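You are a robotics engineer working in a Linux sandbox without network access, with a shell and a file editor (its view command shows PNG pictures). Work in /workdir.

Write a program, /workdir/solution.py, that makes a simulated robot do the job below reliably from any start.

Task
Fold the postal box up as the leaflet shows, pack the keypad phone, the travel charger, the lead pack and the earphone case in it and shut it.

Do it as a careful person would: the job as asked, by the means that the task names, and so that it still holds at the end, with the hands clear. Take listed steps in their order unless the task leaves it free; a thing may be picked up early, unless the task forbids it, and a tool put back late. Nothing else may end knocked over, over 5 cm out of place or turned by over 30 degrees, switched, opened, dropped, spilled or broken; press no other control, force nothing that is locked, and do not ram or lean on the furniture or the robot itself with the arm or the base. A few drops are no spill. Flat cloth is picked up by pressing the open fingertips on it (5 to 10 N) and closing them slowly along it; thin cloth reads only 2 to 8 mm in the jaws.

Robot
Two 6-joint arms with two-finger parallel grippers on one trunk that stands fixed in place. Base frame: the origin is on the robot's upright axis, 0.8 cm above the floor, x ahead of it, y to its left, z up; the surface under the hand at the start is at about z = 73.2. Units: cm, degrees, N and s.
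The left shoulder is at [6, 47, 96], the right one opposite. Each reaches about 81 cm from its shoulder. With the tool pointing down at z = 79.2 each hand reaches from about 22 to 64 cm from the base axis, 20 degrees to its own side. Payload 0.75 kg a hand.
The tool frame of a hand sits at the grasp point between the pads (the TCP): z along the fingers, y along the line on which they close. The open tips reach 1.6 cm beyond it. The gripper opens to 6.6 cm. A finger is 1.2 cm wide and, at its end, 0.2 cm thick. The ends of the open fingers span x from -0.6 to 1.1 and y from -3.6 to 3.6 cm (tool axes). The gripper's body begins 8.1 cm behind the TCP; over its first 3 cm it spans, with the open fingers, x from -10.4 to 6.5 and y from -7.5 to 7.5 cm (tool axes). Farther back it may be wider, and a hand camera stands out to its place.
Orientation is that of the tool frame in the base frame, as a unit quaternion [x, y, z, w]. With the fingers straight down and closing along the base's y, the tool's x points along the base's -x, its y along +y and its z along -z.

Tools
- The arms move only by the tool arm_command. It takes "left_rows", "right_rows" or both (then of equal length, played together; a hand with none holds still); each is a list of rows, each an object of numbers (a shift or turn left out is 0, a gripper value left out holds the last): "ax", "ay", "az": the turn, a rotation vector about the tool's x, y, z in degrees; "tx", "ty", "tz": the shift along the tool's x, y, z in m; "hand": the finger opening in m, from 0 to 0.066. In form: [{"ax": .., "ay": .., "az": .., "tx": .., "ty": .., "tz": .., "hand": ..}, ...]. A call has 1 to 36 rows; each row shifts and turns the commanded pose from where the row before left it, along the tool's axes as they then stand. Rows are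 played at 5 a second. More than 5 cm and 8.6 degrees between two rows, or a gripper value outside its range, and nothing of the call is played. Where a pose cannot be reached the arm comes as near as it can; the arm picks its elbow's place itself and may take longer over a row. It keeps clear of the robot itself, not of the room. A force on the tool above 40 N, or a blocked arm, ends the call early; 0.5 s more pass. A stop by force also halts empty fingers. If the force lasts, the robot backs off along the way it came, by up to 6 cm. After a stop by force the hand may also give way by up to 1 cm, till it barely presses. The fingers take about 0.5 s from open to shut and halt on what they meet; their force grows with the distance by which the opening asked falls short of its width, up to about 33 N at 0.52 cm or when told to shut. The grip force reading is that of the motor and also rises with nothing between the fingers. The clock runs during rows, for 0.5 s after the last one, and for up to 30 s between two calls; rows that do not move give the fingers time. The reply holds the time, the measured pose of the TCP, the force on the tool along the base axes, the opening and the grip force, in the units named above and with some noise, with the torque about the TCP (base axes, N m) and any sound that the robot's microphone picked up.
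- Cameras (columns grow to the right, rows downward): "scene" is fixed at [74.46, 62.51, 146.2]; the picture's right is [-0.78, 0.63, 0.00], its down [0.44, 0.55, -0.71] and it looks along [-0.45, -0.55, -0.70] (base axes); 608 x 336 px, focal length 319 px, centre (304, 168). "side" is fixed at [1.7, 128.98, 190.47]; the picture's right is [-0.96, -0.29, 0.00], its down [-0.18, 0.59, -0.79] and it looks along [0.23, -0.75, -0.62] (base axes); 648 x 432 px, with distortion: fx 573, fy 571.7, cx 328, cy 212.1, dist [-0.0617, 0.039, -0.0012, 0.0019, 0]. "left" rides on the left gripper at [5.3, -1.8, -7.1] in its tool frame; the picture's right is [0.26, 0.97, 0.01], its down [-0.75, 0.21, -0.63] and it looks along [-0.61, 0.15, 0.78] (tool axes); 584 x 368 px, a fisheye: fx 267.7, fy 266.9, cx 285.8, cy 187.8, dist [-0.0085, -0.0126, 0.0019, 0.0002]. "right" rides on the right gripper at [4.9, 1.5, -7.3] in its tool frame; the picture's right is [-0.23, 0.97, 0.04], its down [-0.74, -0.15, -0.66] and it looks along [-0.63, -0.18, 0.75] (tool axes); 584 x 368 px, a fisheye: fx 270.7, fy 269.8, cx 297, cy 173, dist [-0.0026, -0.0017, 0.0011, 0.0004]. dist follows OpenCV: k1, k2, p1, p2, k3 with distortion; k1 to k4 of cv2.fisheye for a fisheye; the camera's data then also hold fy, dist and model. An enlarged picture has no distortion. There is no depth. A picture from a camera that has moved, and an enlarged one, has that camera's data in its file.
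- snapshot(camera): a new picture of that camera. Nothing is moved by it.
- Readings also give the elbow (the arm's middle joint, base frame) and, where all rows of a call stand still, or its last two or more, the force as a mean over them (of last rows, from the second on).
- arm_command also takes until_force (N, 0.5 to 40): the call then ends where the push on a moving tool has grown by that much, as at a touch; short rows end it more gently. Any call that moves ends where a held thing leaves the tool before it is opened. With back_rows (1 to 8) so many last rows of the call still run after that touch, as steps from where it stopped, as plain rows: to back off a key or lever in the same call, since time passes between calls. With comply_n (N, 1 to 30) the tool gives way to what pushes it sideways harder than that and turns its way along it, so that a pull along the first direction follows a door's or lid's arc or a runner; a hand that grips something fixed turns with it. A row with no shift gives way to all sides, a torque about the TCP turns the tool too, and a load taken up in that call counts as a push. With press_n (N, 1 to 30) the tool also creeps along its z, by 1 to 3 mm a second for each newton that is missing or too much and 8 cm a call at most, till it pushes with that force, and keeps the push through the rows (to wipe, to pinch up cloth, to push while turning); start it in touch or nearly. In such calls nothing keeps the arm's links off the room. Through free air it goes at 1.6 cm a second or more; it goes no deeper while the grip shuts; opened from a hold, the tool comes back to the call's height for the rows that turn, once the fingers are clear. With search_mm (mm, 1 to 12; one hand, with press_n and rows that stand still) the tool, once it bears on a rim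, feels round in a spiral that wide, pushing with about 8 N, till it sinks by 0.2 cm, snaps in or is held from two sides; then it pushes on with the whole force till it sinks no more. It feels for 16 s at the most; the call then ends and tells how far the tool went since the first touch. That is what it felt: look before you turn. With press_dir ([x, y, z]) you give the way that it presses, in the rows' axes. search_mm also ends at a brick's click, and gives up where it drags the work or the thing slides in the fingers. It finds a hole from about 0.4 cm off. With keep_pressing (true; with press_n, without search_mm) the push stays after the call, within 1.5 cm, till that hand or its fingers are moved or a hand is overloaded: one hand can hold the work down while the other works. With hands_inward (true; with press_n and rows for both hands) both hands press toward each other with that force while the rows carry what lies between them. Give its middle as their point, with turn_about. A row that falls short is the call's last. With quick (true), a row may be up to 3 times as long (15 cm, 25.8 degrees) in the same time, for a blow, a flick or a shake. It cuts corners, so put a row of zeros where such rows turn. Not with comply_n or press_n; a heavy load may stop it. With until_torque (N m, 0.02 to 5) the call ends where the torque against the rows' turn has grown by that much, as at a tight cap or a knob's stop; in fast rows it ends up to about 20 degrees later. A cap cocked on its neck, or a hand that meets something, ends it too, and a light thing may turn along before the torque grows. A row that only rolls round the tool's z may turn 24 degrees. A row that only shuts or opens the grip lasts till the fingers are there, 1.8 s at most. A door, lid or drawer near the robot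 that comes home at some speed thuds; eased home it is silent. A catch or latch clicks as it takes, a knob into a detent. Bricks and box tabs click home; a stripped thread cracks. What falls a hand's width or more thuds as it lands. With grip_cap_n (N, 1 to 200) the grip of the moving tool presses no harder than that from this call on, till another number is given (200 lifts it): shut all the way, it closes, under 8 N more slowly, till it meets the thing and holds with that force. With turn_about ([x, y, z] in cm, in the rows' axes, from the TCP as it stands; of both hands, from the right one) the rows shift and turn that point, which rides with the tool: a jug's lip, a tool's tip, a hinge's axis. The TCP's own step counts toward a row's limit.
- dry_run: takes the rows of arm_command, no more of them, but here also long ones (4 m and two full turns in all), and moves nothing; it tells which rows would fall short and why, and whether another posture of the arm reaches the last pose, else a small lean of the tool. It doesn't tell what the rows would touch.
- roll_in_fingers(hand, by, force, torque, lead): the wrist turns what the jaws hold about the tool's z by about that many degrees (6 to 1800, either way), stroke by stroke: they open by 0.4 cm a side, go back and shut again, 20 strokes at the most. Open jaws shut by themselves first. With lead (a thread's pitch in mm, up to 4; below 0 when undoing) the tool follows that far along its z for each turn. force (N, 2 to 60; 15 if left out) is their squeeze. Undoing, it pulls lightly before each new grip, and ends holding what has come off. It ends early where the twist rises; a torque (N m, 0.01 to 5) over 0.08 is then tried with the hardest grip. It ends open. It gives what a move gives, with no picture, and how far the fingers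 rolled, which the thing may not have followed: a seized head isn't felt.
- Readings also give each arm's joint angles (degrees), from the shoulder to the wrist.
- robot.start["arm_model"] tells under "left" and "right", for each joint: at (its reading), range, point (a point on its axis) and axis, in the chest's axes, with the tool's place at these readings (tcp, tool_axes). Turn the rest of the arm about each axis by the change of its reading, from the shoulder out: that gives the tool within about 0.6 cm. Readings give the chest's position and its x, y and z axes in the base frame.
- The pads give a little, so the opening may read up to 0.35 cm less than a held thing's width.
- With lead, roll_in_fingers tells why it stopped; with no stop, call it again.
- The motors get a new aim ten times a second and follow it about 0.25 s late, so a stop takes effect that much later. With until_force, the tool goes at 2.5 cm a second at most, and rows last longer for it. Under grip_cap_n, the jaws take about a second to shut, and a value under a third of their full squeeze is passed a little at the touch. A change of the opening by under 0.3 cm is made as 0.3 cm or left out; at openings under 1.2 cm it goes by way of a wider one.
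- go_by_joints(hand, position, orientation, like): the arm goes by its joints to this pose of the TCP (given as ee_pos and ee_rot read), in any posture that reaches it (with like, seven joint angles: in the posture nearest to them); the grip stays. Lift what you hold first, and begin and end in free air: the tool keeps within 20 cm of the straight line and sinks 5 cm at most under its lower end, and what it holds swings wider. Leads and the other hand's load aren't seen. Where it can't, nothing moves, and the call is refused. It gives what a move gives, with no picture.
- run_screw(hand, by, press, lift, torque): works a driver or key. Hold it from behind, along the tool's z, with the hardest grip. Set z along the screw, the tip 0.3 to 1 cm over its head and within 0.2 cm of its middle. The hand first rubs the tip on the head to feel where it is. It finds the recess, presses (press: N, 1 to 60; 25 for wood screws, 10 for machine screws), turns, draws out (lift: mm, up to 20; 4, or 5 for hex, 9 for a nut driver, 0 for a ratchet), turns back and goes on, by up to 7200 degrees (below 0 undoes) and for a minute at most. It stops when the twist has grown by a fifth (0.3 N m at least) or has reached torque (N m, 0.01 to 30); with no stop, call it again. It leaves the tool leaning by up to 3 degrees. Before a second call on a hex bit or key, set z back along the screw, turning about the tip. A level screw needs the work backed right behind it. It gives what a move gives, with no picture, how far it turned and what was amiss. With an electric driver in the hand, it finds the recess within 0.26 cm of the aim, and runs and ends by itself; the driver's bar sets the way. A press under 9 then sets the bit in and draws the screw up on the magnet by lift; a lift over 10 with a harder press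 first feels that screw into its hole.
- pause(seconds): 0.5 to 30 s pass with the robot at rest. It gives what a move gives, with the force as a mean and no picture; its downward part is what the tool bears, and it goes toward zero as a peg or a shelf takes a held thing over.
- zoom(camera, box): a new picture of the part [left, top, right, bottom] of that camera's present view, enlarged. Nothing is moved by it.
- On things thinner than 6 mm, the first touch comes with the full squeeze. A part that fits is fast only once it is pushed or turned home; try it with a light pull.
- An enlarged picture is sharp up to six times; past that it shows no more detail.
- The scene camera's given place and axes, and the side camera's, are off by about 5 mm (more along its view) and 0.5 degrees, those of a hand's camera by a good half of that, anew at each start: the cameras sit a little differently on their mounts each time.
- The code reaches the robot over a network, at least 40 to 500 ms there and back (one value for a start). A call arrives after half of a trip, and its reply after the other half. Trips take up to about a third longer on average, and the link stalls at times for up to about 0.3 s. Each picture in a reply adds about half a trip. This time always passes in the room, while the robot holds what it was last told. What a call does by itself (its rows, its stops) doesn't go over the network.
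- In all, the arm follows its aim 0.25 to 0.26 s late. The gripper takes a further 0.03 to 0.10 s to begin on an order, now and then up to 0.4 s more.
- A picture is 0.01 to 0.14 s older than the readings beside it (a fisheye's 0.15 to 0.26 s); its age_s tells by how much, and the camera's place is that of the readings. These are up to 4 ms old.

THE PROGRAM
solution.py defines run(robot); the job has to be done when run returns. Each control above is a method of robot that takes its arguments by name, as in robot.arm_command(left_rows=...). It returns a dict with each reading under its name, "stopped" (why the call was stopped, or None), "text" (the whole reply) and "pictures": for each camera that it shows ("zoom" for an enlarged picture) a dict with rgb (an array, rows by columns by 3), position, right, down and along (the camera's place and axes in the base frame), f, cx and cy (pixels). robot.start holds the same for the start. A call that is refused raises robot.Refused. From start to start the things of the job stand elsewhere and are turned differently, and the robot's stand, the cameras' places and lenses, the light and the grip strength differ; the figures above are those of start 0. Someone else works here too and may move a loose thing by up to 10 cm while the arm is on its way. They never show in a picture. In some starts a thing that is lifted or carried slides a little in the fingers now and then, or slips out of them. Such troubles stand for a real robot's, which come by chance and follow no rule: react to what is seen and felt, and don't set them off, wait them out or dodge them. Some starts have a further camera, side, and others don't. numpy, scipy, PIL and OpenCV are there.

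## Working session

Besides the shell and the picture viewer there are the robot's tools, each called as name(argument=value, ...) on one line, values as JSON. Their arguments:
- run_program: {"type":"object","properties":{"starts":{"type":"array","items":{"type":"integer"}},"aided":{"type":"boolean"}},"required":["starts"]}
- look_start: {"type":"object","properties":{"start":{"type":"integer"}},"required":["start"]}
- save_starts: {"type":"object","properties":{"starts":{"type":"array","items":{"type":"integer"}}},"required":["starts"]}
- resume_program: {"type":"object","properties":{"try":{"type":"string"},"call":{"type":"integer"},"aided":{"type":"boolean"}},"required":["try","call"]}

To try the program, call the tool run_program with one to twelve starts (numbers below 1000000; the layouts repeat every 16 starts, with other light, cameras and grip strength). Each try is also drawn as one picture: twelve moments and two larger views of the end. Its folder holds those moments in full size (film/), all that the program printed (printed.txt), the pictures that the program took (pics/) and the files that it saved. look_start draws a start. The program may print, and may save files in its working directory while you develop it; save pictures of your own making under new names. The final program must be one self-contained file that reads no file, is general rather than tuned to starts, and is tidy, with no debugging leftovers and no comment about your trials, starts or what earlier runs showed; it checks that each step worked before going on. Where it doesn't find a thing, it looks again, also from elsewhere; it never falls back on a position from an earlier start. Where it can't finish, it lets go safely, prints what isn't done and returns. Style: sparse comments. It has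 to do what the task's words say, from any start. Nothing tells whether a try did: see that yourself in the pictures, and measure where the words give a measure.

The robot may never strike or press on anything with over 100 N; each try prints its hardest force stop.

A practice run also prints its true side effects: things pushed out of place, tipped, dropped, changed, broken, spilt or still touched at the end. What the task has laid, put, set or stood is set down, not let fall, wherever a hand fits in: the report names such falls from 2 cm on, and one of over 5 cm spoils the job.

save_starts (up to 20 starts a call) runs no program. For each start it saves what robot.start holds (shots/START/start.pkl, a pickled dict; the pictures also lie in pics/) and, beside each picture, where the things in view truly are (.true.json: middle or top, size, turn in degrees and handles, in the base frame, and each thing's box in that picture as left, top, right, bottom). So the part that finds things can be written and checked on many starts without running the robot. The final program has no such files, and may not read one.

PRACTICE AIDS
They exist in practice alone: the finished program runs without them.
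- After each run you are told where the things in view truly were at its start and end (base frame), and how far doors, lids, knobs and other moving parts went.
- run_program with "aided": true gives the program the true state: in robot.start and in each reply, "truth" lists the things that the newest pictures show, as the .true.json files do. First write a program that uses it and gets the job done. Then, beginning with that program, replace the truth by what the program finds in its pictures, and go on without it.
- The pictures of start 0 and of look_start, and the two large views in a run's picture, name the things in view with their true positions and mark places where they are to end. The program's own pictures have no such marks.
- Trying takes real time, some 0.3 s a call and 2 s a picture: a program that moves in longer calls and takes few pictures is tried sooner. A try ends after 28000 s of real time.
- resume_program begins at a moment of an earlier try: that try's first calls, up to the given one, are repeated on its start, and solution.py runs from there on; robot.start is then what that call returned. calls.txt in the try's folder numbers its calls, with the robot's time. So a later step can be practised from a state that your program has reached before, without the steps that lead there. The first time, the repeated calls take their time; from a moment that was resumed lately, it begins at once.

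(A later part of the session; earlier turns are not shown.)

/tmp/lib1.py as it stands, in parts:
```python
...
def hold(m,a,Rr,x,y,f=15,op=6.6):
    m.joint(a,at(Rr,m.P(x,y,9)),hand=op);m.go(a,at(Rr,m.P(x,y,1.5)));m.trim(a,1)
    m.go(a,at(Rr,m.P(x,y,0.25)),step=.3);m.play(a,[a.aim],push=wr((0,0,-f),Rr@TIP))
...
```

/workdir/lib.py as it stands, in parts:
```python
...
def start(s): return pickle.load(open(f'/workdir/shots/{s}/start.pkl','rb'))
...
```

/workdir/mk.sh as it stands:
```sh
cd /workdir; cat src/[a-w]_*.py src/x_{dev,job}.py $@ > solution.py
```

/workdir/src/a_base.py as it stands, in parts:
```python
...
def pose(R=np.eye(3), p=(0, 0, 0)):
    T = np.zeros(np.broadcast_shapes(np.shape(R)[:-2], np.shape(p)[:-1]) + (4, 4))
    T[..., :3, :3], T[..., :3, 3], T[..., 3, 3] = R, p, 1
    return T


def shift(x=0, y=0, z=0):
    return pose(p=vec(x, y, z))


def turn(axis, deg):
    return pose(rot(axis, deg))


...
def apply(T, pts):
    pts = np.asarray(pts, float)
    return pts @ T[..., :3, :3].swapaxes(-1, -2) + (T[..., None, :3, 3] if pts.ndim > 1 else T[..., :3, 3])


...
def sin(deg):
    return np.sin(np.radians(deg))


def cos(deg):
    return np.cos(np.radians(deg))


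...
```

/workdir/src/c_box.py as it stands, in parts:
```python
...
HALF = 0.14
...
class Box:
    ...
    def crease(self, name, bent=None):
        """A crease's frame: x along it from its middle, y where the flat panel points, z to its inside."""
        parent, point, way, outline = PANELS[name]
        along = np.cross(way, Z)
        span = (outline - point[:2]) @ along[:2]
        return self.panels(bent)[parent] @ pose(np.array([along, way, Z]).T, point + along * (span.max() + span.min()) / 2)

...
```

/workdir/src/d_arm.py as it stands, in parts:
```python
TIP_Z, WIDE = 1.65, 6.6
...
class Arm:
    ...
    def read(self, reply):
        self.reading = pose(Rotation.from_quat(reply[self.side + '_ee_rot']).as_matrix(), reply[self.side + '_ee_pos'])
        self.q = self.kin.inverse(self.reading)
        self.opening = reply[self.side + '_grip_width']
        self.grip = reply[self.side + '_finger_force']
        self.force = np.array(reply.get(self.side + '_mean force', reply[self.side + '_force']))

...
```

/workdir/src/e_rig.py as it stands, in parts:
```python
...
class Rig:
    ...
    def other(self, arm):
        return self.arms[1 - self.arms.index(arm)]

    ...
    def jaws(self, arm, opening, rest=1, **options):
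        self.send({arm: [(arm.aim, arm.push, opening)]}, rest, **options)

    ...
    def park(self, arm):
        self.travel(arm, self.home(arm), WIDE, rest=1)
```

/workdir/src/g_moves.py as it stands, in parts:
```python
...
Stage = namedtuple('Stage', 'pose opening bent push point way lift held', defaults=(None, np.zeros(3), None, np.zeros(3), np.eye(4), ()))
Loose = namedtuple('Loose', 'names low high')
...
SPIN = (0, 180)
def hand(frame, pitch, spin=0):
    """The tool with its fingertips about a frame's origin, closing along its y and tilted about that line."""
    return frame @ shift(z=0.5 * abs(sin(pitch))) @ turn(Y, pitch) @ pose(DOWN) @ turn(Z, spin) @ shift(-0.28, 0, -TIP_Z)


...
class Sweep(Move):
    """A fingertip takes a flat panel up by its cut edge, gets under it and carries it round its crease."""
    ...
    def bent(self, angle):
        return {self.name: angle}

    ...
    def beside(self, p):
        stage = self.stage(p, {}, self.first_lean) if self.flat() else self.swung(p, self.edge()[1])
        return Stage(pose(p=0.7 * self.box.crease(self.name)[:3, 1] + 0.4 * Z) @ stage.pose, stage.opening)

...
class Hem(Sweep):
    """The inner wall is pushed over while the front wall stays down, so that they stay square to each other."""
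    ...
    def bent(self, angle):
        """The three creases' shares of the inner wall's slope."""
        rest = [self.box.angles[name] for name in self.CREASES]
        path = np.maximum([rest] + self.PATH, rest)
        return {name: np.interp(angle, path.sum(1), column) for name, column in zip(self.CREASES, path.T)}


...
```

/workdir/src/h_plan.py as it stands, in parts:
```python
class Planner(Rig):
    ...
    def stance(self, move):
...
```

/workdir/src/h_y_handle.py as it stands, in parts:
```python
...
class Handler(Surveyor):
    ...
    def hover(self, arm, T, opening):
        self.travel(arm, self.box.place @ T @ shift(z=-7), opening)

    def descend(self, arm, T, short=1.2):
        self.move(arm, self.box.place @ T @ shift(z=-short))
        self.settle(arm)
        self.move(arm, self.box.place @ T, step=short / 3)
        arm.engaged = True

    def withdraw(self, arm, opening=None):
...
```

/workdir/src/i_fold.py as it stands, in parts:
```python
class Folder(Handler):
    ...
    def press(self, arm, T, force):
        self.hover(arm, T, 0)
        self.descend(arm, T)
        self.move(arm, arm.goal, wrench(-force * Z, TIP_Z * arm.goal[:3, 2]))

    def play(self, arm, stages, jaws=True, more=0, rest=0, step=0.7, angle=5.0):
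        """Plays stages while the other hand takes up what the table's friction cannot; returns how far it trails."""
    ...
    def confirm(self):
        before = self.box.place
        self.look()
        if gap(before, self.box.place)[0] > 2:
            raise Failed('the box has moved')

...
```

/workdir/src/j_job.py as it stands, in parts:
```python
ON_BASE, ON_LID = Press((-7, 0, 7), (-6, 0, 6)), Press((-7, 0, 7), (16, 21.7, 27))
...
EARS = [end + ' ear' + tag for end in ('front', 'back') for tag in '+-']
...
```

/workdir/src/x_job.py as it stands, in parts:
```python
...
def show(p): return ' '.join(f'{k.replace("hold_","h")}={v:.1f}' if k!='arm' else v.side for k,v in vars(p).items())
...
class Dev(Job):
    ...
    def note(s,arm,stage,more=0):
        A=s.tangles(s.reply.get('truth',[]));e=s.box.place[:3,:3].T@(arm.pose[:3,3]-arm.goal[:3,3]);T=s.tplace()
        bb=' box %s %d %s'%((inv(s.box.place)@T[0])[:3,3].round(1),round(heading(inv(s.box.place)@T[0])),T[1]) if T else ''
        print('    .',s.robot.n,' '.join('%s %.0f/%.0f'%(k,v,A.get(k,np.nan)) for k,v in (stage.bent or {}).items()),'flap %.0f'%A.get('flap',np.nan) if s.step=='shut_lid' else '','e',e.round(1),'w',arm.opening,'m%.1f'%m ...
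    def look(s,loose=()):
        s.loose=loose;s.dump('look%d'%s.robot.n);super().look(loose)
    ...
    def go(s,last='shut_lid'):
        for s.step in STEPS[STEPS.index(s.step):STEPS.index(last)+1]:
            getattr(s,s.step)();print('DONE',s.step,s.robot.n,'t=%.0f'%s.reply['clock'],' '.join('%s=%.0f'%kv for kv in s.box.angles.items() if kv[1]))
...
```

```bash
cd /workdir && ls old old/* | head -60; ls runs | wc -l; ls runs/005* runs/020* | head -30; grep -il pinch old/* old/*/* /tmp/*.py 2>/dev/null
```

```text
old/cal.py
old/cal2.py
old/cal3.py
old/cal4.py
old/cal5.py
old/calv.py
old/e1.py
old/e10.py
old/e11.py
old/e12.py
old/e13.py
old/e2.py
old/e3.py
old/e4.py
old/e5.py
old/e6.py
old/e7.py
old/e8.py
old/e9.py
old/g_moves_lever.py
old/i_fold_lever.py
old/kp.py
old/lib1.py
old/ortho.py
old/r.py
old/shut_tail.py
old/t.py
old/x_cal.py
old/x_m.py
old/x_m2.py
old/x_world.py

old:
cal.py
cal2.py
cal3.py
cal4.py
cal5.py
calv.py
e1.py
e10.py
e11.py
e12.py
e13.py
e2.py
e3.py
e4.py
e5.py
e6.py
e7.py
e8.py
e9.py
g_moves_lever.py
i_fold_lever.py
kp.py
lib1.py
ortho.py
r.py
shut_tail.py
src1
88
runs/005_start6:
calls.txt
film
film.png
log.pkl
pics
printed.txt
solution.py

runs/020_start12:
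calls.txt
d.ck
film
film.png
log.pkl
pics
printed.txt
solution.py
old/g_moves_lever.py
```

```bash
cd /workdir && grep -n -i -B1 -A22 'pinch' old/g_moves_lever.py | cut -c1-170 | head -70; grep -n -A26 'def lever\|def lift' old/i_fold_lever.py | cut -c1-170 | head -50; grep -l -i 'lever' runs/*/solution.py | tr '\n' ' ' | sed 's/runs.//g; s/.solution.py//g'
```

```text
67-class Flip:
68:    """A pinch that pins the card just inside an ear's crease and rolls the ear's edge off the table."""
69-
70-    hold = None
71-    ranges = dict(pitch=(-30, 0, 30), spin=SPIN)
72-
73-    def __init__(self, box, name):
74-        self.box, self.name = box, name
75-
76-    def stage(self, p, lean, opening):
77-        pivot = self.box.crease(self.name) @ shift(0, -0.3, HALF)
78-        return Stage(hand(pivot @ turn(X, lean) @ shift(y=opening / 2), p.pitch, p.spin), opening, {self.name: max(lean, 0)})
79-
80-    def stages(self, p):
81-        return [self.stage(p, -3, WIDE), self.stage(p, 38, 6.0)]
82-
83-
84-class Lever:
85-    """One hand holds the card down on one side of a crease; the other turns the rest about it by a raised panel."""
86-
87-    def __init__(self, box, name, to, fixed, handle, hold, raised=None):
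88-        self.box, self.name, self.to, self.fixed, self.handle, self.hold = box, name, to, fixed, handle, hold
89-        self.raised = raised or {}
90-        span = max(WIDTH[handle] / 2 - 3.5, 0.3)
94:    def lever(self, name, to, fixed, handle, hold):
95-        move = Lever(self.box, name, to, fixed, handle, hold)
96-        p = self.prepare(move)
97-        holder = self.press(move, p)
98-        self.take(p.arm, move.stage(p, self.box.angles[name]).pose)
99-        self.turn_by(move, p)
100-        self.withdraw(holder)
101-        self.look()
102-
103-    def turn_by(self, move, p):
104-        rest = set_after(move.to) if move.fixed != move.name else 5
105-        self.play(p.arm, [move.stage(p, angle) for angle in np.linspace(self.box.angles[move.name], move.to, 12)], False, step=1.2)
106-        self.box.angles[move.name] = set_after(move.to)
107-        if move.fixed == move.name:
108-            self.play(p.arm, [move.stage(p, angle) for angle in np.linspace(move.to, set_after(move.to), 5)], False, step=1.5)
109-            self.withdraw(self.other(p.arm))
110-            self.play(p.arm, [move.stage(p, angle) for angle in np.linspace(set_after(move.to), 0, 4)], False, step=1.2)
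111-        else:
112-            self.play(p.arm, [move.stage(p, angle) for angle in np.linspace(move.to, rest, 5)], False, step=1.5)
113-        self.withdraw(p.arm, 4.0)
114-
115-    def raise_side(self, ear, hold):
116-        move = Raise(self.box, ear, hold)
117-        p = self.prepare(move)
118-        holder = self.press(move, p)
119-        self.swing(move.sweep, p)
120-        self.play(p.arm, [move.lever.stage(p, 0)._replace(opening=WIDE)])
026_start12 027_start12 028_start12 029_start12 030_start6 031_start12 032_start6 033_start6 034_start6 035_start6 036_start6 037_start6 038_start6 039_start6 040_start6 041_start6 042_start6 043_start6 044_start6 045_start6 046_start6 047_start6 048_start6 049_start6 050_start6 051_start6 052_start6 053_start6 054_start6 055_start6 056_start6 057_start6 058_start6 059_start6 060_start6 061_start6 062_start6 063_start6 064_start6 065_start6 066_start6 067_start6 069_start1 069_start10 069_start12 069_start4 069_start6 069_start8 070_start17 070_start28 070_start6 071_start6 072_start17 072_start19 072_start21 072_start22 072_start24 072_start28 072_start31 072_start36 073_start19 073_start22 073_start24 073_start28 
```

```bash
cd /workdir && grep -l 'class Flip' runs/*/solution.py | sed 's/runs.//g; s/.solution.py//g' | tr '\n' ' '; grep -n -A24 'def flip' old/i_fold_lever.py | cut -c1-170; for r in $(grep -l 'class Flip' runs/*/solution.py | head -4); do d=$(dirname $r); echo == $d; grep -v '^truly' $d/printed.txt | head -14 | cut -c1-170; done
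```

```text
026_start12 027_start12 028_start12 029_start12 48:    def flip(self, name):
49-        move = Flip(self.box, name)
50-        p = self.prepare(move)
51-        arm, first = p.arm, move.stage(p, -3.5, WIDE)
52-        self.hover(arm, first.pose, WIDE)
53-        self.look()
54-        self.descend(arm, first.pose)
55-
56-        def pin(T):
57-            return wrench(-12 * Z, apply(self.box.place @ self.box.crease(name), (0, -0.3, HALF)) - T[:3, 3])
58-
59-        self.move(arm, arm.goal, pin(arm.goal))
60-        self.jaws(arm, 0, rest=3, grip_cap_n=5)
61-        self.note(arm, first)
62-        poses = self.box.place @ [move.stage(p, lean, arm.opening).pose for lean in np.arange(-1, 38, 2)]
63-        self.move(arm, poses, [pin(T) for T in poses])
64-        self.note(arm, first)
65-        self.withdraw(arm, WIDE)
66-        self.look()
67-
68-    def sweep(self, name, to, hold):
69-        move = Sweep(self.box, name, to, hold)
70-        p = self.prepare(move)
71-        holder = self.press(move, p)
72-        self.swing(move, p)
== runs/026_start12
 plan Flip front ear+ pitch=-4.7 spin=0.0 fault=0.0 score=0.0 left
  look [  42.2   -2.1 -176.6] 
    front ear+ 0/0 e [ 0.1 -0.3 -0. ] w 6.03  box [0.  0.2 0. ] 0 0 
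    front ear+ 0/0 e [ 0.7 -0.  -1.8] w 0.0  box [-0.5  1.1  0. ] -1 0 
  look [  41.9   -1.6 -176.8] 
CK a 11 t=21
 plan Raise  along=0.0 pitch=0.8 lean=-10.6 last_lean=-9.4 spin=0.0 hx=0.5 hy=1.9 hturn=25.0 hlean=-7.3 hpitch=7.4 fault=0.0 score=0.0 left
  look [  41.9   -1.6 -176.8] 
    front ear+ 22/2 e [-0.2 -0.6 -0.6] w 6.61  box [-0.  -0.1  0. ] 0 0 
    front ear+ 44/19 e [-0.1 -1.  -0.7] w 6.61  box [-0.  -0.3  0. ] 1 0 
    front ear+ 66/4 e [ 0.2  0.3 -0.1] w 6.61  box [-0.  -0.3  0. ] 1 0 
    front ear+ 66/4 side+ 0/0 e [ 0.   0.3 -0. ] w 6.61  box [-0.  -0.3  0. ] 1 0 
    front ear+ 66/4 side+ 45/0 e [-1.1 -0.4 -0.4] w 0.0  box [-0.  -0.3  0. ] 1 0 
    front ear+ 66/4 side+ 18/0 e [-0.   0.2 -0.1] w 0.0  box [-0.  -0.3  0. ] 1 0 
== runs/027_start12
  look [  42.8    9.7 -175.5] 
 plan Sweep flap along=-2.0 pitch=-5.5 lean=-11.0 last_lean=-10.4 spin=180.0 hx=2.9 hy=18.4 hturn=-93.0 hlean=-14.0 hpitch=19.0 fault=0.0 score=0.1 right
CK a 18 t=31
  look [  42.7    9.9 -175.6] 
LIFT flap 0 6 0 3.86,-0.08 -0(3.85,-0.06) 0(3.86,-0.06) 1(3.86,0.02) 3(3.80,0.17) 4(3.79,0.23) 6(3.75,0.38) 8(3.73,0.49) 9(3.73,0.56) 11(3.70,0.68) 14(3.65,0.89) 14(3.63,
  look [  42.4   10.3 -175.2] 
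Traceback (most recent call last):
  File "solution.py", line 1068, in go
    def go(y,z,ln,fy,fz,**k): T_=H(y,z,ln);J.move(a,T_,W(T_,y,z,fy,fz),**k)
                                           ~~~~~~^^^^^^^^^^^^^^^^^^^^^^^^^^
  File "solution.py", line 509, in move
    self.send({arm: self.track(arm, poses, push, opening, step, angle)}, **options)
    ~~~~~~~~~^^^^^^^^^^^^^^^^^^^^^^^^^^^^^^^^^^^^^^^^^^^^^^^^^^^^^^^^^^^^^^^^^^^^^^
  File "solution.py", line 492, in send
== runs/028_start12
  look [  42.7    9.9 -175.6] 
LIFT flap 0 2 0 4.19,-0.03 0(4.14,0.07) 0(2.63,0.78)
  look [  42.6   10.  -175.4] 
LIFT flap 0 4 0 4.08,-0.03 0(4.09,-0.01) 3(4.00,0.23) 1(0.64,0.84)
  look [  42.4   10.3 -175.1] 
LIFT flap -15 4 0 4.20,-0.10 2(4.16,-0.02) 8(4.03,0.37) 10(3.96,0.53) 13(3.94,0.73)
  look [  42.3   10.4 -174.5] 
LIFT flap -30 4 0 4.13,-0.06 3(4.12,0.17) 10(3.90,0.66) 14(3.81,0.89) 0(0.26,2.13)
  look [  42.    10.6 -173.5] 
LIFT flap -15 2 0 4.78,-0.14 1(4.18,-0.06) 2(4.19,0.02) 5(4.13,0.27) 8(4.12,0.43)
  look [  41.9   10.7 -173.3] 
LIFT flap 0 6 0 4.17,-0.08 0(4.18,-0.03) 3(4.18,0.17) 6(4.12,0.38) 11(4.07,0.73) 14(4.02,0.92) 20(3.91,1.33) 26(3.70,1.72) 10(-1.21,2.36)
== runs/029_start12
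flap -8 -8 2 0 4.08,-0.08 6(4.01,d0.05 F3.5,10.8)
flap -15 -15 2 0 4.19,-0.08 8(4.08,d-0.02 F-0.7,10.7)
flap -22 -22 2 0 4.18,-0.04 7(4.11,d0.06 F-1.5,10.8)
flap -30 -30 2 0 4.17,-0.03 SLIP
flap -30 -30 3 0 4.13,-0.03 9(4.03,d0.08 F-3.1,11.4)
flap -4 -15 2 0 4.22,-0.12 7(4.17,d-0.02 F-1.3,10.8)
flap -4 -28 2 0 4.18,-0.09 10(4.13,d-0.03 F-1.7,11.7)
flap -15 -15 2 1 4.23,-0.10 SLIP
flap -15 -15 3 1 4.17,-0.12 11(4.16,d-0.05 F-7.1,4.5)
flap -25 -25 2 1 4.18,-0.00 11(4.07,d0.22 F-3.3,4.2)
flap -15 -15 8 0.5 4.08,-0.09 14(3.87,d-0.02 F-11.0,4.3) 22(3.68,d-0.05 F-11.3,3.4) 39(3.10,d-0.09 F-11.9,-3.6) 49(-1.70,d-0.11 F14.7,-0.6)
```

```bash
cd /workdir && cat > /tmp/m.py <<'E'
class Pry(Move):
    ranges = dict(along=(-2.5, 0, 2.5), pitch=(-35, 0, 35), spin=SPIN)
    def __init__(self, box, name, length, top):
        self.box, self.name, self.length, self.top = box, name, length, top
        self.inset = WIDE - length - 0.65
        self.loose = [Loose([name], 0, 42)]
    def stage(self, p, angle, clear=0.0, share=0.0, force=14):
        out, up = self.inset + clear + self.length * cos(angle), self.length * sin(angle) - 2 * HALF
        pivot = self.box.crease(self.name) @ shift(p.along, -self.inset, HALF) @ turn(X, np.degrees(np.arctan2(up, out)))
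        opening = np.hypot(out, up)
        return Stage(hand(pivot @ shift(y=opening / 2), p.pitch, p.spin), opening, {self.name: angle}, -force * Z,
                     apply(pivot, (0, share * opening, 0)))
    def stages(self, p):
        return [self.stage(p, 0, 0.64), self.stage(p, self.top)]
def pry(s, move, p, cap):
    arm = p.arm
    s.hover(arm, move.stage(p, 0, 0.64).pose, WIDE)
    s.confirm()
    s.descend(arm, move.stage(p, 0, 0.64).pose)
    s.play(arm, [move.stage(p, 0, 0.64, 0.2, 16)], False)
    s.jaws(arm, 0, rest=5, grip_cap_n=cap)
    s.note(arm, move.stage(p, 0))
    for part in np.array_split(np.linspace(0, move.top, 15), 3):
        s.play(arm, [move.stage(p, a, 0, -0.1) for a in part], False)
    s.jaws(arm, WIDE, grip_cap_n=200)
    s.withdraw(arm)
    s.look(move.loose)
def main(robot):
    s=Dev(robot);s.go('survey')
    for i,(name,length,top) in enumerate((('side+',4.91,32),('side-',4.91,32),('wing+',4.13,36),('wing-',4.13,36),('flap',4.2,36),('rim',5.22,42))):
        move=Pry(s.box,name,length,top);p=s.stance(move);print(' plan',name,show(p))
        if p.fault<1:
            try: pry(s,move,p,9)
            except Failed as e: print(e);s.withdraw(p.arm)
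E
bash mk.sh /tmp/m.py
```

```text
(no output)
```

run_program(starts=[22,28,18], aided=true)

```text
start 22: the program ran to its end; ended at 294 s after 171 calls; force stops 0; side effects: none; picture: runs/074_start22/film.png
truly, at the start (base frame, cm): postal box middle [42.6, 4.8, 75.0], turned -170.0 degrees; keypad phone middle [28.9, 32.0, 75.7], turned 128.0 degrees; postal box inside top [42.6, 4.6, 75.1], turned -170.0 degrees; travel charger middle [50.0, 32.9, 75.8], turned 174.0 degrees; lead pack middle [46.4, -41.3, 75.8], turned -123.0 degrees; earphone case middle [38.7, -36.0, 75.8], turned -59.0 degrees; postal box right back ear middle [31.0, -8.4, 75.0], turned to 0.0 degrees (shut 90.0, open 0.0); postal box right front ear middle [27.2, 13.6, 75.0], turned to -0.0 degrees (shut 90.0, open 0.0); postal box wall top middle [40.2, 18.5, 75.0], turned to -0.0 degrees (shut 90.0, open 0.0); postal box right lid wing middle [33.9, -19.1, 75.0], turned to 0.0 degrees (shut 90.0, open 0.0); postal box inner wall middle [39.7, 21.2, 75.0], turned to -0.0 degrees (shut 90.0, open 0.0); postal box front wall middle [40.7, 15.7, 75.0], turned to -0.0 degrees (shut 90.0, open 0.0); postal box right side middle [29.1, 2.5, 75.0], turned to 0.0 degrees (shut 90.0, open 0.0); postal box back wall middle [44.4, -6.2, 75.0], turned to -0.0 degrees (shut 90.0, open 0.0); postal box lid middle [46.2, -16.6, 75.0], turned to 0.0 degrees (shut 90.0, open 0.0); postal box left front ear middle [54.1, 18.2, 75.0], turned to -0.0 degrees (shut 90.0, open 0.0)
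truly, at the end (base frame, cm): postal box middle [43.3, 4.8, 75.0], turned -169.0 degrees; keypad phone middle [24.7, 25.0, 75.7], turned 128.0 degrees; postal box inside top [43.3, 4.7, 75.1], turned -169.0 degrees; travel charger middle [50.0, 32.9, 75.8], turned 174.0 degrees; lead pack middle [46.4, -41.3, 75.8], turned -123.0 degrees; earphone case middle [38.7, -36.0, 75.8], turned -59.0 degrees; postal box front wall middle [41.1, 15.7, 75.0], turned to -0.0 degrees (shut 90.0, open 0.0); postal box wall top middle [40.5, 18.5, 75.0], turned to 0.5 degrees (shut 90.0, open 0.0); postal box lid flap middle [49.5, -26.4, 75.0], turned to 0.4 degrees (shut 90.0, open 0.0); postal box inner wall middle [40.0, 21.2, 75.0], turned to -0.1 degrees (shut 90.0, open 0.0); postal box lid middle [47.5, -16.5, 75.0], turned to 0.0 degrees (shut 90.0, open 0.0); postal box right front ear middle [27.7, 13.2, 75.0], turned to 0.0 degrees (shut 90.0, open 0.0); postal box right lid wing middle [35.2, -19.3, 75.0], turned to 0.2 degrees (shut 90.0, open 0.0); postal box left front ear middle [54.4, 18.5, 75.0], turned to 0.1 degrees (shut 90.0, open 0.0); postal box left lid wing middle [59.9, -14.3, 75.0], turned to 0.1 degrees (shut 90.0, open 0.0); postal box back wall middle [45.4, -6.1, 75.0], turned to -0.0 degrees (shut 90.0, open 0.0)
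truly, parts that move: postal box right back ear turns from 90 (shut) to 0 (open) degrees: 0 at the start, 0 to 0 on the way, 0 at the end; postal box right front ear turns from 90 (shut) to 0 (open) degrees: -0 at the start, -0 to -0 on the way, 0 at the end; postal box wall top turns from 90 (shut) to 0 (open) degrees: -0 at the start, -0 to 6.7 on the way, 0.5 at the end; postal box right lid wing turns from 90 (shut) to 0 (open) degrees: 0 at the start, 0 to 10.4 on the way, 0.2 at the end; postal box inner wall turns from 90 (shut) to 0 (open) degrees: -0 at the start, -0.1 to 6.1 on the way, -0.1 at the end; postal box front wall turns from 90 (shut) to 0 (open) degrees: -0 at the start, -0.1 to 0.1 on the way, -0 at the end; postal box right side turns from 90 (shut) to 0 (open) degrees: 0 at the start, 0 to 0.8 on the way, 0.8 at the end; postal box back wall turns from 90 (shut) to 0 (open) degrees: -0 at the start, -0 to -0 on the way, -0 at the end

start 28: the program ran to its end; ended at 289 s after 173 calls; force stops 0; side effects: none; picture: runs/074_start28/film.png
truly, at the start (base frame, cm): postal box middle [42.2, -2.1, 73.6], turned -176.0 degrees; keypad phone middle [43.6, 25.2, 74.2], turned 86.0 degrees; postal box inside top [42.2, -2.2, 73.7], turned -176.0 degrees; travel charger middle [47.7, -45.6, 74.5], turned 55.0 degrees; lead pack middle [63.3, 21.8, 74.5], turned -115.0 degrees; earphone case middle [59.1, -34.2, 74.4], turned -70.0 degrees; postal box back wall middle [42.9, -13.2, 73.6], turned to -0.0 degrees (shut 90.0, open 0.0); postal box lid middle [43.5, -23.7, 73.6], turned to 0.0 degrees (shut 90.0, open 0.0); postal box right back ear middle [29.3, -13.9, 73.6], turned to 0.0 degrees (shut 90.0, open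 0.0); postal box right lid wing middle [31.0, -24.8, 73.6], turned to 0.0 degrees (shut 90.0, open 0.0); postal box right front ear middle [27.9, 8.3, 73.6], turned to -0.0 degrees (shut 90.0, open 0.0); postal box wall top middle [41.3, 11.8, 73.6], turned to -0.0 degrees (shut 90.0, open 0.0); postal box inner wall middle [41.2, 14.6, 73.6], turned to -0.0 degrees (shut 90.0, open 0.0); postal box front wall middle [41.5, 9.1, 73.6], turned to -0.0 degrees (shut 90.0, open 0.0); postal box lid flap middle [44.2, -33.9, 73.6], turned to 0.0 degrees (shut 90.0, open 0.0); postal box right side middle [28.6, -2.9, 73.6], turned to 0.0 degrees (shut 90.0, open 0.0)
truly, at the end (base frame, cm): postal box middle [43.7, -1.3, 73.6], turned -177.0 degrees; keypad phone middle [43.6, 25.2, 74.2], turned 86.0 degrees; postal box inside top [43.7, -1.5, 73.7], turned -177.0 degrees; travel charger middle [47.7, -45.6, 74.5], turned 55.0 degrees; lead pack middle [63.3, 21.8, 74.5], turned -115.0 degrees; earphone case middle [59.1, -34.2, 74.4], turned -70.0 degrees; postal box front wall middle [43.2, 9.8, 73.6], turned to -0.0 degrees (shut 90.0, open 0.0); postal box wall top middle [43.1, 12.6, 73.6], turned to 1.9 degrees (shut 90.0, open 0.0); postal box lid flap middle [45.2, -33.2, 73.6], turned to 0.1 degrees (shut 90.0, open 0.0); postal box inner wall middle [43.0, 15.3, 73.6], turned to -1.1 degrees (shut 90.0, open 0.0); postal box lid middle [44.7, -23.0, 73.6], turned to 0.0 degrees (shut 90.0, open 0.0); postal box right front ear middle [29.6, 9.3, 73.6], turned to 0.0 degrees (shut 90.0, open 0.0); postal box right lid wing middle [32.1, -23.9, 73.6], turned to 0.2 degrees (shut 90.0, open 0.0); postal box left lid wing middle [57.3, -22.8, 73.6], turned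 to 0.1 degrees (shut 90.0, open 0.0); postal box left front ear middle [56.8, 10.5, 73.6], turned to 0.1 degrees (shut 90.0, open 0.0); postal box back wall middle [44.2, -12.4, 73.6], turned to 0.0 degrees (shut 90.0, open 0.0)
truly, parts that move: postal box back wall turns from 90 (shut) to 0 (open) degrees: -0 at the start, -0.1 to -0 on the way, 0 at the end; postal box lid turns from 90 (shut) to 0 (open) degrees: 0 at the start, 0 to 0 on the way, 0 at the end; postal box right back ear turns from 90 (shut) to 0 (open) degrees: 0 at the start, 0 to 0 on the way, 0 at the end; postal box right lid wing turns from 90 (shut) to 0 (open) degrees: 0 at the start, 0 to 10.4 on the way, 0.2 at the end; postal box right front ear turns from 90 (shut) to 0 (open) degrees: -0 at the start, -0 to -0 on the way, 0 at the end; postal box wall top turns from 90 (shut) to 0 (open) degrees: -0 at the start, -0 to 13.3 on the way, 1.9 at the end; postal box inner wall turns from 90 (shut) to 0 (open) degrees: -0 at the start, -1.2 to 12.6 on the way, -1.1 at the end; postal box front wall turns from 90 (shut) to 0 (open) degrees: -0 at the start, -0 to 0.1 on the way, -0 at the end

start 18: the program ran to its end; ended at 235 s after 149 calls; force stops 0; side effects: none; picture: runs/074_start18/film.png
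truly, at the start (base frame, cm): postal box middle [38.7, -1.3, 74.0], turned 140.0 degrees; keypad phone middle [38.5, 40.2, 74.7], turned -29.0 degrees; postal box inside top [38.6, -1.5, 74.1], turned 140.0 degrees; travel charger middle [25.7, 26.3, 74.9], turned -51.0 degrees; lead pack middle [52.4, -27.7, 74.8], turned -64.0 degrees; earphone case middle [60.1, -41.7, 74.9], turned 87.0 degrees; postal box right front ear middle [35.5, 16.0, 74.0], turned to -0.0 degrees (shut 90.0, open 0.0); postal box right side middle [28.3, 7.4, 74.0], turned to 0.0 degrees (shut 90.0, open 0.0); postal box front wall middle [45.9, 7.2, 74.0], turned to -0.0 degrees (shut 90.0, open 0.0); postal box wall top middle [47.7, 9.3, 74.0], turned to -0.0 degrees (shut 90.0, open 0.0); postal box back wall middle [31.5, -9.8, 74.0], turned to -0.0 degrees (shut 90.0, open 0.0); postal box inner wall middle [49.4, 11.4, 74.0], turned to -0.0 degrees (shut 90.0, open 0.0); postal box lid middle [24.7, -18.0, 74.0], turned to -0.0 degrees (shut 90.0, open 0.0); postal box right back ear middle [21.2, -1.1, 74.0], turned to 0.0 degrees (shut 90.0, open 0.0); postal box left back ear middle [42.0, -18.6, 74.0], turned to 0.0 degrees (shut 90.0, open 0.0); postal box left lid wing middle [34.1, -26.3, 74.0], turned to 0.0 degrees (shut 90.0, open 0.0)
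truly, at the end (base frame, cm): postal box middle [38.7, -1.5, 74.0], turned 139.0 degrees; keypad phone middle [38.5, 40.2, 74.7], turned -29.0 degrees; postal box inside top [38.6, -1.6, 74.1], turned 139.0 degrees; travel charger middle [25.7, 26.3, 74.9], turned -51.0 degrees; lead pack middle [52.4, -27.7, 74.8], turned -64.0 degrees; earphone case middle [60.1, -41.7, 74.9], turned 87.0 degrees; postal box front wall middle [46.1, 6.8, 74.0], turned to -0.0 degrees (shut 90.0, open 0.0); postal box wall top middle [47.9, 8.9, 74.0], turned to 1.1 degrees (shut 90.0, open 0.0); postal box left lid wing middle [33.6, -26.4, 74.0], turned to 0.5 degrees (shut 90.0, open 0.0); postal box inner wall middle [49.7, 11.0, 74.1], turned to 1.1 degrees (shut 90.0, open 0.0); postal box lid middle [24.3, -17.8, 74.0], turned to 0.0 degrees (shut 90.0, open 0.0); postal box right front ear middle [36.0, 15.9, 74.4], turned to 0.0 degrees (shut 90.0, open 0.0); postal box left back ear middle [41.6, -18.8, 74.0], turned to 0.0 degrees (shut 90.0, open 0.0); postal box lid flap middle [17.6, -25.4, 74.0], turned to 0.1 degrees (shut 90.0, open 0.0); postal box back wall middle [31.4, -9.8, 74.0], turned to -0.0 degrees (shut 90.0, open 0.0); postal box left front ear middle [56.4, -2.1, 74.0], turned to 0.0 degrees (shut 90.0, open 0.0)
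truly, parts that move: postal box right front ear turns from 90 (shut) to 0 (open) degrees: -0 at the start, -0 to -0 on the way, 0 at the end; postal box right side turns from 90 (shut) to 0 (open) degrees: 0 at the start, 0 to 32.7 on the way, 10.4 at the end; postal box front wall turns from 90 (shut) to 0 (open) degrees: -0 at the start, -0 to 0.1 on the way, -0 at the end; postal box wall top turns from 90 (shut) to 0 (open) degrees: -0 at the start, -0 to 1.1 on the way, 1.1 at the end; postal box back wall turns from 90 (shut) to 0 (open) degrees: -0 at the start, -0 to -0 on the way, -0 at the end; postal box inner wall turns from 90 (shut) to 0 (open) degrees: -0 at the start, -0 to 1.2 on the way, 1.1 at the end; postal box lid turns from 90 (shut) to 0 (open) degrees: -0 at the start, -0 to -0 on the way, 0 at the end; postal box right back ear turns from 90 (shut) to 0 (open) degrees: 0 at the start, 0 to 0 on the way, 0 at the end
```

```bash
cd /workdir && for s in 22 18; do grep -v look runs/074_start$s/dev.txt | tr -s ' ' | sed 's/m0.0//; s/ fault.*score=...//' | cut -c1-90; done
```

```text
survey 65 [-0.1 0.19 0.05]
DONE survey 65 t=134 
 plan side+ along=-0.0 pitch=-0.0 spin=180.0 left
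 . 75 side+ 0/0 e [-0. 0.1 0. ] w 6.6  box [ 0. -0. -0.] 0 0 
 . 76 side+ 0/0 e [-0.3 0.2 0. ] w 5.88  box [ 0.2 -0. -0. ] 0 0 
 . 77 side+ 9/1 e [-0.4 0.1 -0.1] w 4.24  box [ 0.3 -0.1 -0. ] 0 0 
 . 78 side+ 21/1 e [-0.8 -0.1 -0.6] w 1.2  box [ 1. -0.3 -0. ] 0 0 
 . 79 side+ 32/1 e [-0.3 -0.3 -1.2] w 0.0  box [ 1.4 -0.3 -0. ] 1 0 
 plan side- along=-0.4 pitch=-24.0 spin=180.0 left
 . 96 side- 0/0 e [-0.1 -0.2 0.1] w 6.56  box [ 0.1 -0.1 0. ] 0 0 
 . 97 side- 0/-0 e [ 0.8 -0. 0.1] w 3.28  box [-0. -0. 0.] 0 0 
 . 98 side- 9/0 e [ 0.8 -0.2 -0.2] w 1.64  box [-0.3 -0.1 0. ] 0 0 
 . 99 side- 21/0 e [ 0.9 -0.3 -0.7] w 0.0  box [-0.7 -0.1 0. ] -1 0 
 . 100 side- 32/0 e [ 0.9 -0.8 -1.2] w 0.0  box [-0.7 -0.3 0. ] 0 0 
 plan wing+ along=-0.0 pitch=0.0 spin=180.0 right
 . 117 wing+ 0/0 e [ 0.2 0.1 -0. ] w 6.6  box [ 0. 0. -0.] 0 0 
 . 118 wing+ 0/0 e [-0.1 0.1 -0. ] w 5.68  box [ 0.1 0. -0. ] 0 0 
 . 119 wing+ 10/10 e [0.2 0.1 0. ] w 5.62  box [ 0.1 0. -0. ] 0 0 
 . 120 wing+ 23/0 e [-0.5 0.1 -0.2] w 3.92  box [ 0.1 0. -0. ] 0 0 
 . 121 wing+ 36/0 e [-0.3 0.3 -0.8] w 1.22  box [ 0.8 0.3 -0. ] -1 0 
 plan wing- along=2.5 pitch=35.0 spin=0.0 right
 plan flap along=0.0 pitch=0.0 spin=180.0 right
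 . 138 flap 0/0 e [0.1 0. 0. ] w 6.6  box [ 0.1 -0. -0. ] -1 0 
 . 139 flap 0/0 e [ 0.1 -0.3 0. ] w 5.84  box [ 0.1 -0. -0. ] -1 0 
 . 140 flap 10/0 e [ 0.1 -0.5 -0.1] w 4.4  box [-0. 0.1 -0. ] -1 0 
 . 141 flap 23/0 e [ 0.3 -0.9 -0.5] w 1.92  box [ 0.1 0.7 -0. ] -1 0 
 . 142 flap 36/0 e [ 0.7 -0.6 -1.1] w 0.0  box [ 0.2 1.3 -0. ] -1 0 
 plan rim along=-0.0 pitch=-0.0 spin=180.0 left
 . 160 rim 0/0 e [ 0.1 -0.1 -0.1] w 6.6  box [ 0.1 -0. -0. ] -1 0 
 . 161 rim 0/0 e [ 0.1 0.1 -0.1] w 5.84  box [ 0.2 -0.2 -0. ] -1 0 
 . 162 rim 12/7 e [ 0.2 -0.2 -0. ] w 5.8  box [ 0.2 -0.2 -0. ] -1 0 
 . 163 rim 27/0 e [ 0.2 0.4 -0.3] w 4.22  box [ 0.1 -0.2 -0. ] -1 0 
 . 164 rim 42/0 e [ 0.5 0.6 -1.2] w 1.28  box [ 0.3 -0.8 -0. ] 0 0 
survey 64 [-0.15 -0.05 0.07]
DONE survey 64 t=118 
 plan side+ along=-0.0 pitch=0.0 spin=0.0 left
 . 73 side+ 0/0 e [-0.1 -0.1 -0. ] w 6.6  box [-0.1 0.1 -0. ] 0 0 
 . 74 side+ 0/0 e [-0.2 -0.1 -0. ] w 5.92  box [ 0.1 -0. -0. ] 0 0 
 . 75 side+ 9/10 e [ 0.1 -0.1 0. ] w 5.92  box [ 0.1 -0. -0. ] 0 0 
 . 76 side+ 21/21 e [ 0.1 -0.1 0. ] w 5.8  box [ 0.1 -0. -0. ] 0 0 
 . 77 side+ 32/33 e [ 0.1 -0.1 0.1] w 5.68  box [ 0.1 -0. -0. ] 0 0 
 plan side- along=0.0 pitch=-0.0 spin=180.0 right
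 . 94 side- 0/0 e [-0. -0. -0.] w 6.6  box [-0. 0.1 -0. ] 0 0 
 . 95 side- 0/0 e [ 0.3 -0. -0. ] w 5.88  box [-0. 0.1 -0. ] 0 0 
 . 96 side- 9/0 e [ 0.7 0.1 -0.2] w 3.44  box [-0.4 0. -0. ] -1 0 
 . 97 side- 21/0 e [ 1.2 0.3 -0.7] w 0.56  box [-0.8 0.1 -0. ] -1 0 
 . 98 side- 32/0 e [ 0.9 0.5 -1.2] w 0.0  box [-0.9 0.1 -0. ] -1 0 
 TEXT 101 right hand arm can: row 1 (row 1: the arm would meet the other arm; short by 1.0
 plan wing+ along=2.5 pitch=34.0 spin=0.0 right
 plan wing- along=-0.0 pitch=0.0 spin=180.0 right
 . 117 wing- 0/0 e [-0.1 0. -0.1] w 6.6  box [-0. 0.1 -0. ] 0 0 
 . 118 wing- 0/0 e [ 0.3 0. -0. ] w 5.76  box [-0. 0.1 -0. ] 0 0 
 . 119 wing- 10/0 e [ 0.1 0.1 -0.1] w 4.28  box [-0.2 0.1 -0. ] 1 0 
 . 120 wing- 23/0 e [ 0.1 0.4 -0.4] w 1.72  box [-0.2 0.1 -0. ] 1 0 
 . 121 wing- 36/0 e [ 0.4 0.7 -0.9] w 0.0  box [-0.2 0.1 -0. ] 1 0 
 plan flap along=-2.5 pitch=-35.0 spin=180.0 right
 plan rim along=-0.2 pitch=-6.0 spin=0.0 left
 . 138 rim 0/0 e [0.1 0. 0. ] w 6.6  box [-0.1 0. -0. ] 0 0 
 . 139 rim 0/0 e [0.1 0.3 0. ] w 5.92  box [-0.1 0. -0. ] 0 0 
 . 140 rim 12/1 e [ 0.4 0.7 -0.2] w 3.28  box [ 0.1 -0.4 -0. ] 0 0 
 . 141 rim 27/1 e [ 0.5 1.2 -1. ] w 0.0  box [ 0.2 -1. -0. ] 0 0 
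 . 142 rim 42/1 e [ 0.8 0.8 -1.5] w 0.0  box [ 0.4 -1. -0. ] 0 0 
```

```bash
cd /workdir && python - <<'E'
s=open('/tmp/m.py').read()
s=s[:s.index('def pry(')]+'''
def pry(s, move, p, cap):
    arm = p.arm
    s.park(s.other(arm))
    first = move.stage(p, -2, 0.64, 0.5, 14)
    s.hover(arm, first.pose, WIDE)
    s.confirm()
    s.descend(arm, first.pose)
    s.play(arm, [first], False)
    s.jaws(arm, 0, rest=2, grip_cap_n=cap)
    s.play(arm, [move.stage(p, a, 0, -0.1) for a in np.linspace(0, move.top, 5)[1:]], False, angle=8, step=2)
    s.jaws(arm, WIDE, grip_cap_n=200)
    s.withdraw(arm)
    s.look(move.loose)
def lift(s, move, p, k):
    arm = p.arm
    s.press(s.other(p.arm), move.hold.pose(p), 27)
    s.hover(p.arm, *move.stages(p)[0][:2])
    s.confirm()
    for thrust in [k*move.thrust]*2:
        if not move.flat(): break
        s.descend(arm, move.beside(p).pose)
        flat = move.stage(p, {}, move.first_lean, 0, -6)
        s.play(arm, [flat._replace(pose=shift(z=-0.4) @ move.beside(p).pose), move.stage(p, {}, move.first_lean, thrust, -6),
                            move.stage(p, {}, -15, thrust, -3)], step=0.3, angle=3)
        s.play(arm, [move.stage(p, move.bent(t*(move.top+7)), -15, thrust, 0.55*thrust, 0.1) for t in (0.15,0.4,0.7,1)], step=2, angle=8)
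        s.play(arm, [move.stage(p, move.bent(0.7*move.top), -15, 0), move.beside(p)], step=0.6)
        s.look([group._replace(low=0, high=min(group.high, s.box.angles[group.names[0]] + 42)) for group in move.loose])
    for arm in s.arms: s.withdraw(arm)
def main(robot):
    s=Dev(robot);s.go('survey');k0=int(robot.start['left_ee_pos'][0]*100)
    for i,(name,length,top) in enumerate((('side+',4.91,32),('side-',4.91,32),('wing+',4.13,36),('wing-',4.13,36),('flap',4.2,36),('rim',5.22,42))):
        try:
            move=Hem(s.box,ON_BASE,70) if name=='rim' else Sweep(s.box,name,ON_BASE if i<2 else ON_LID,45)
            move.ranges['lean']=(-16,-15,-14)
            p=s.stance(move)
            if p.fault<0.6:
                print(' plan lift',name,show(p));lift(s,move,p,1);continue
            move=Pry(s.box,name,length,top);p=s.stance(move)
            if p.fault<1:
                print(' plan pry',name,show(p));pry(s,move,p,8)
                if s.box.angles[name]<3: pry(s,move,p,8)
        except Failed as e:
            print(e)
            for arm in s.arms: s.withdraw(arm)
    for name in EARS:
        move=Pry(s.box,name,5.84,30);move.inset=0.3;move.ranges=dict(move.ranges,along=(-0.3,0,0.3));p=s.stance(move)
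        if p.fault<1: print(' plan pry',name,show(p));pry(s,move,p,8)
'''
open('/tmp/m.py','w').write(s)
E
bash mk.sh /tmp/m.py
```

```text
(no output)
```

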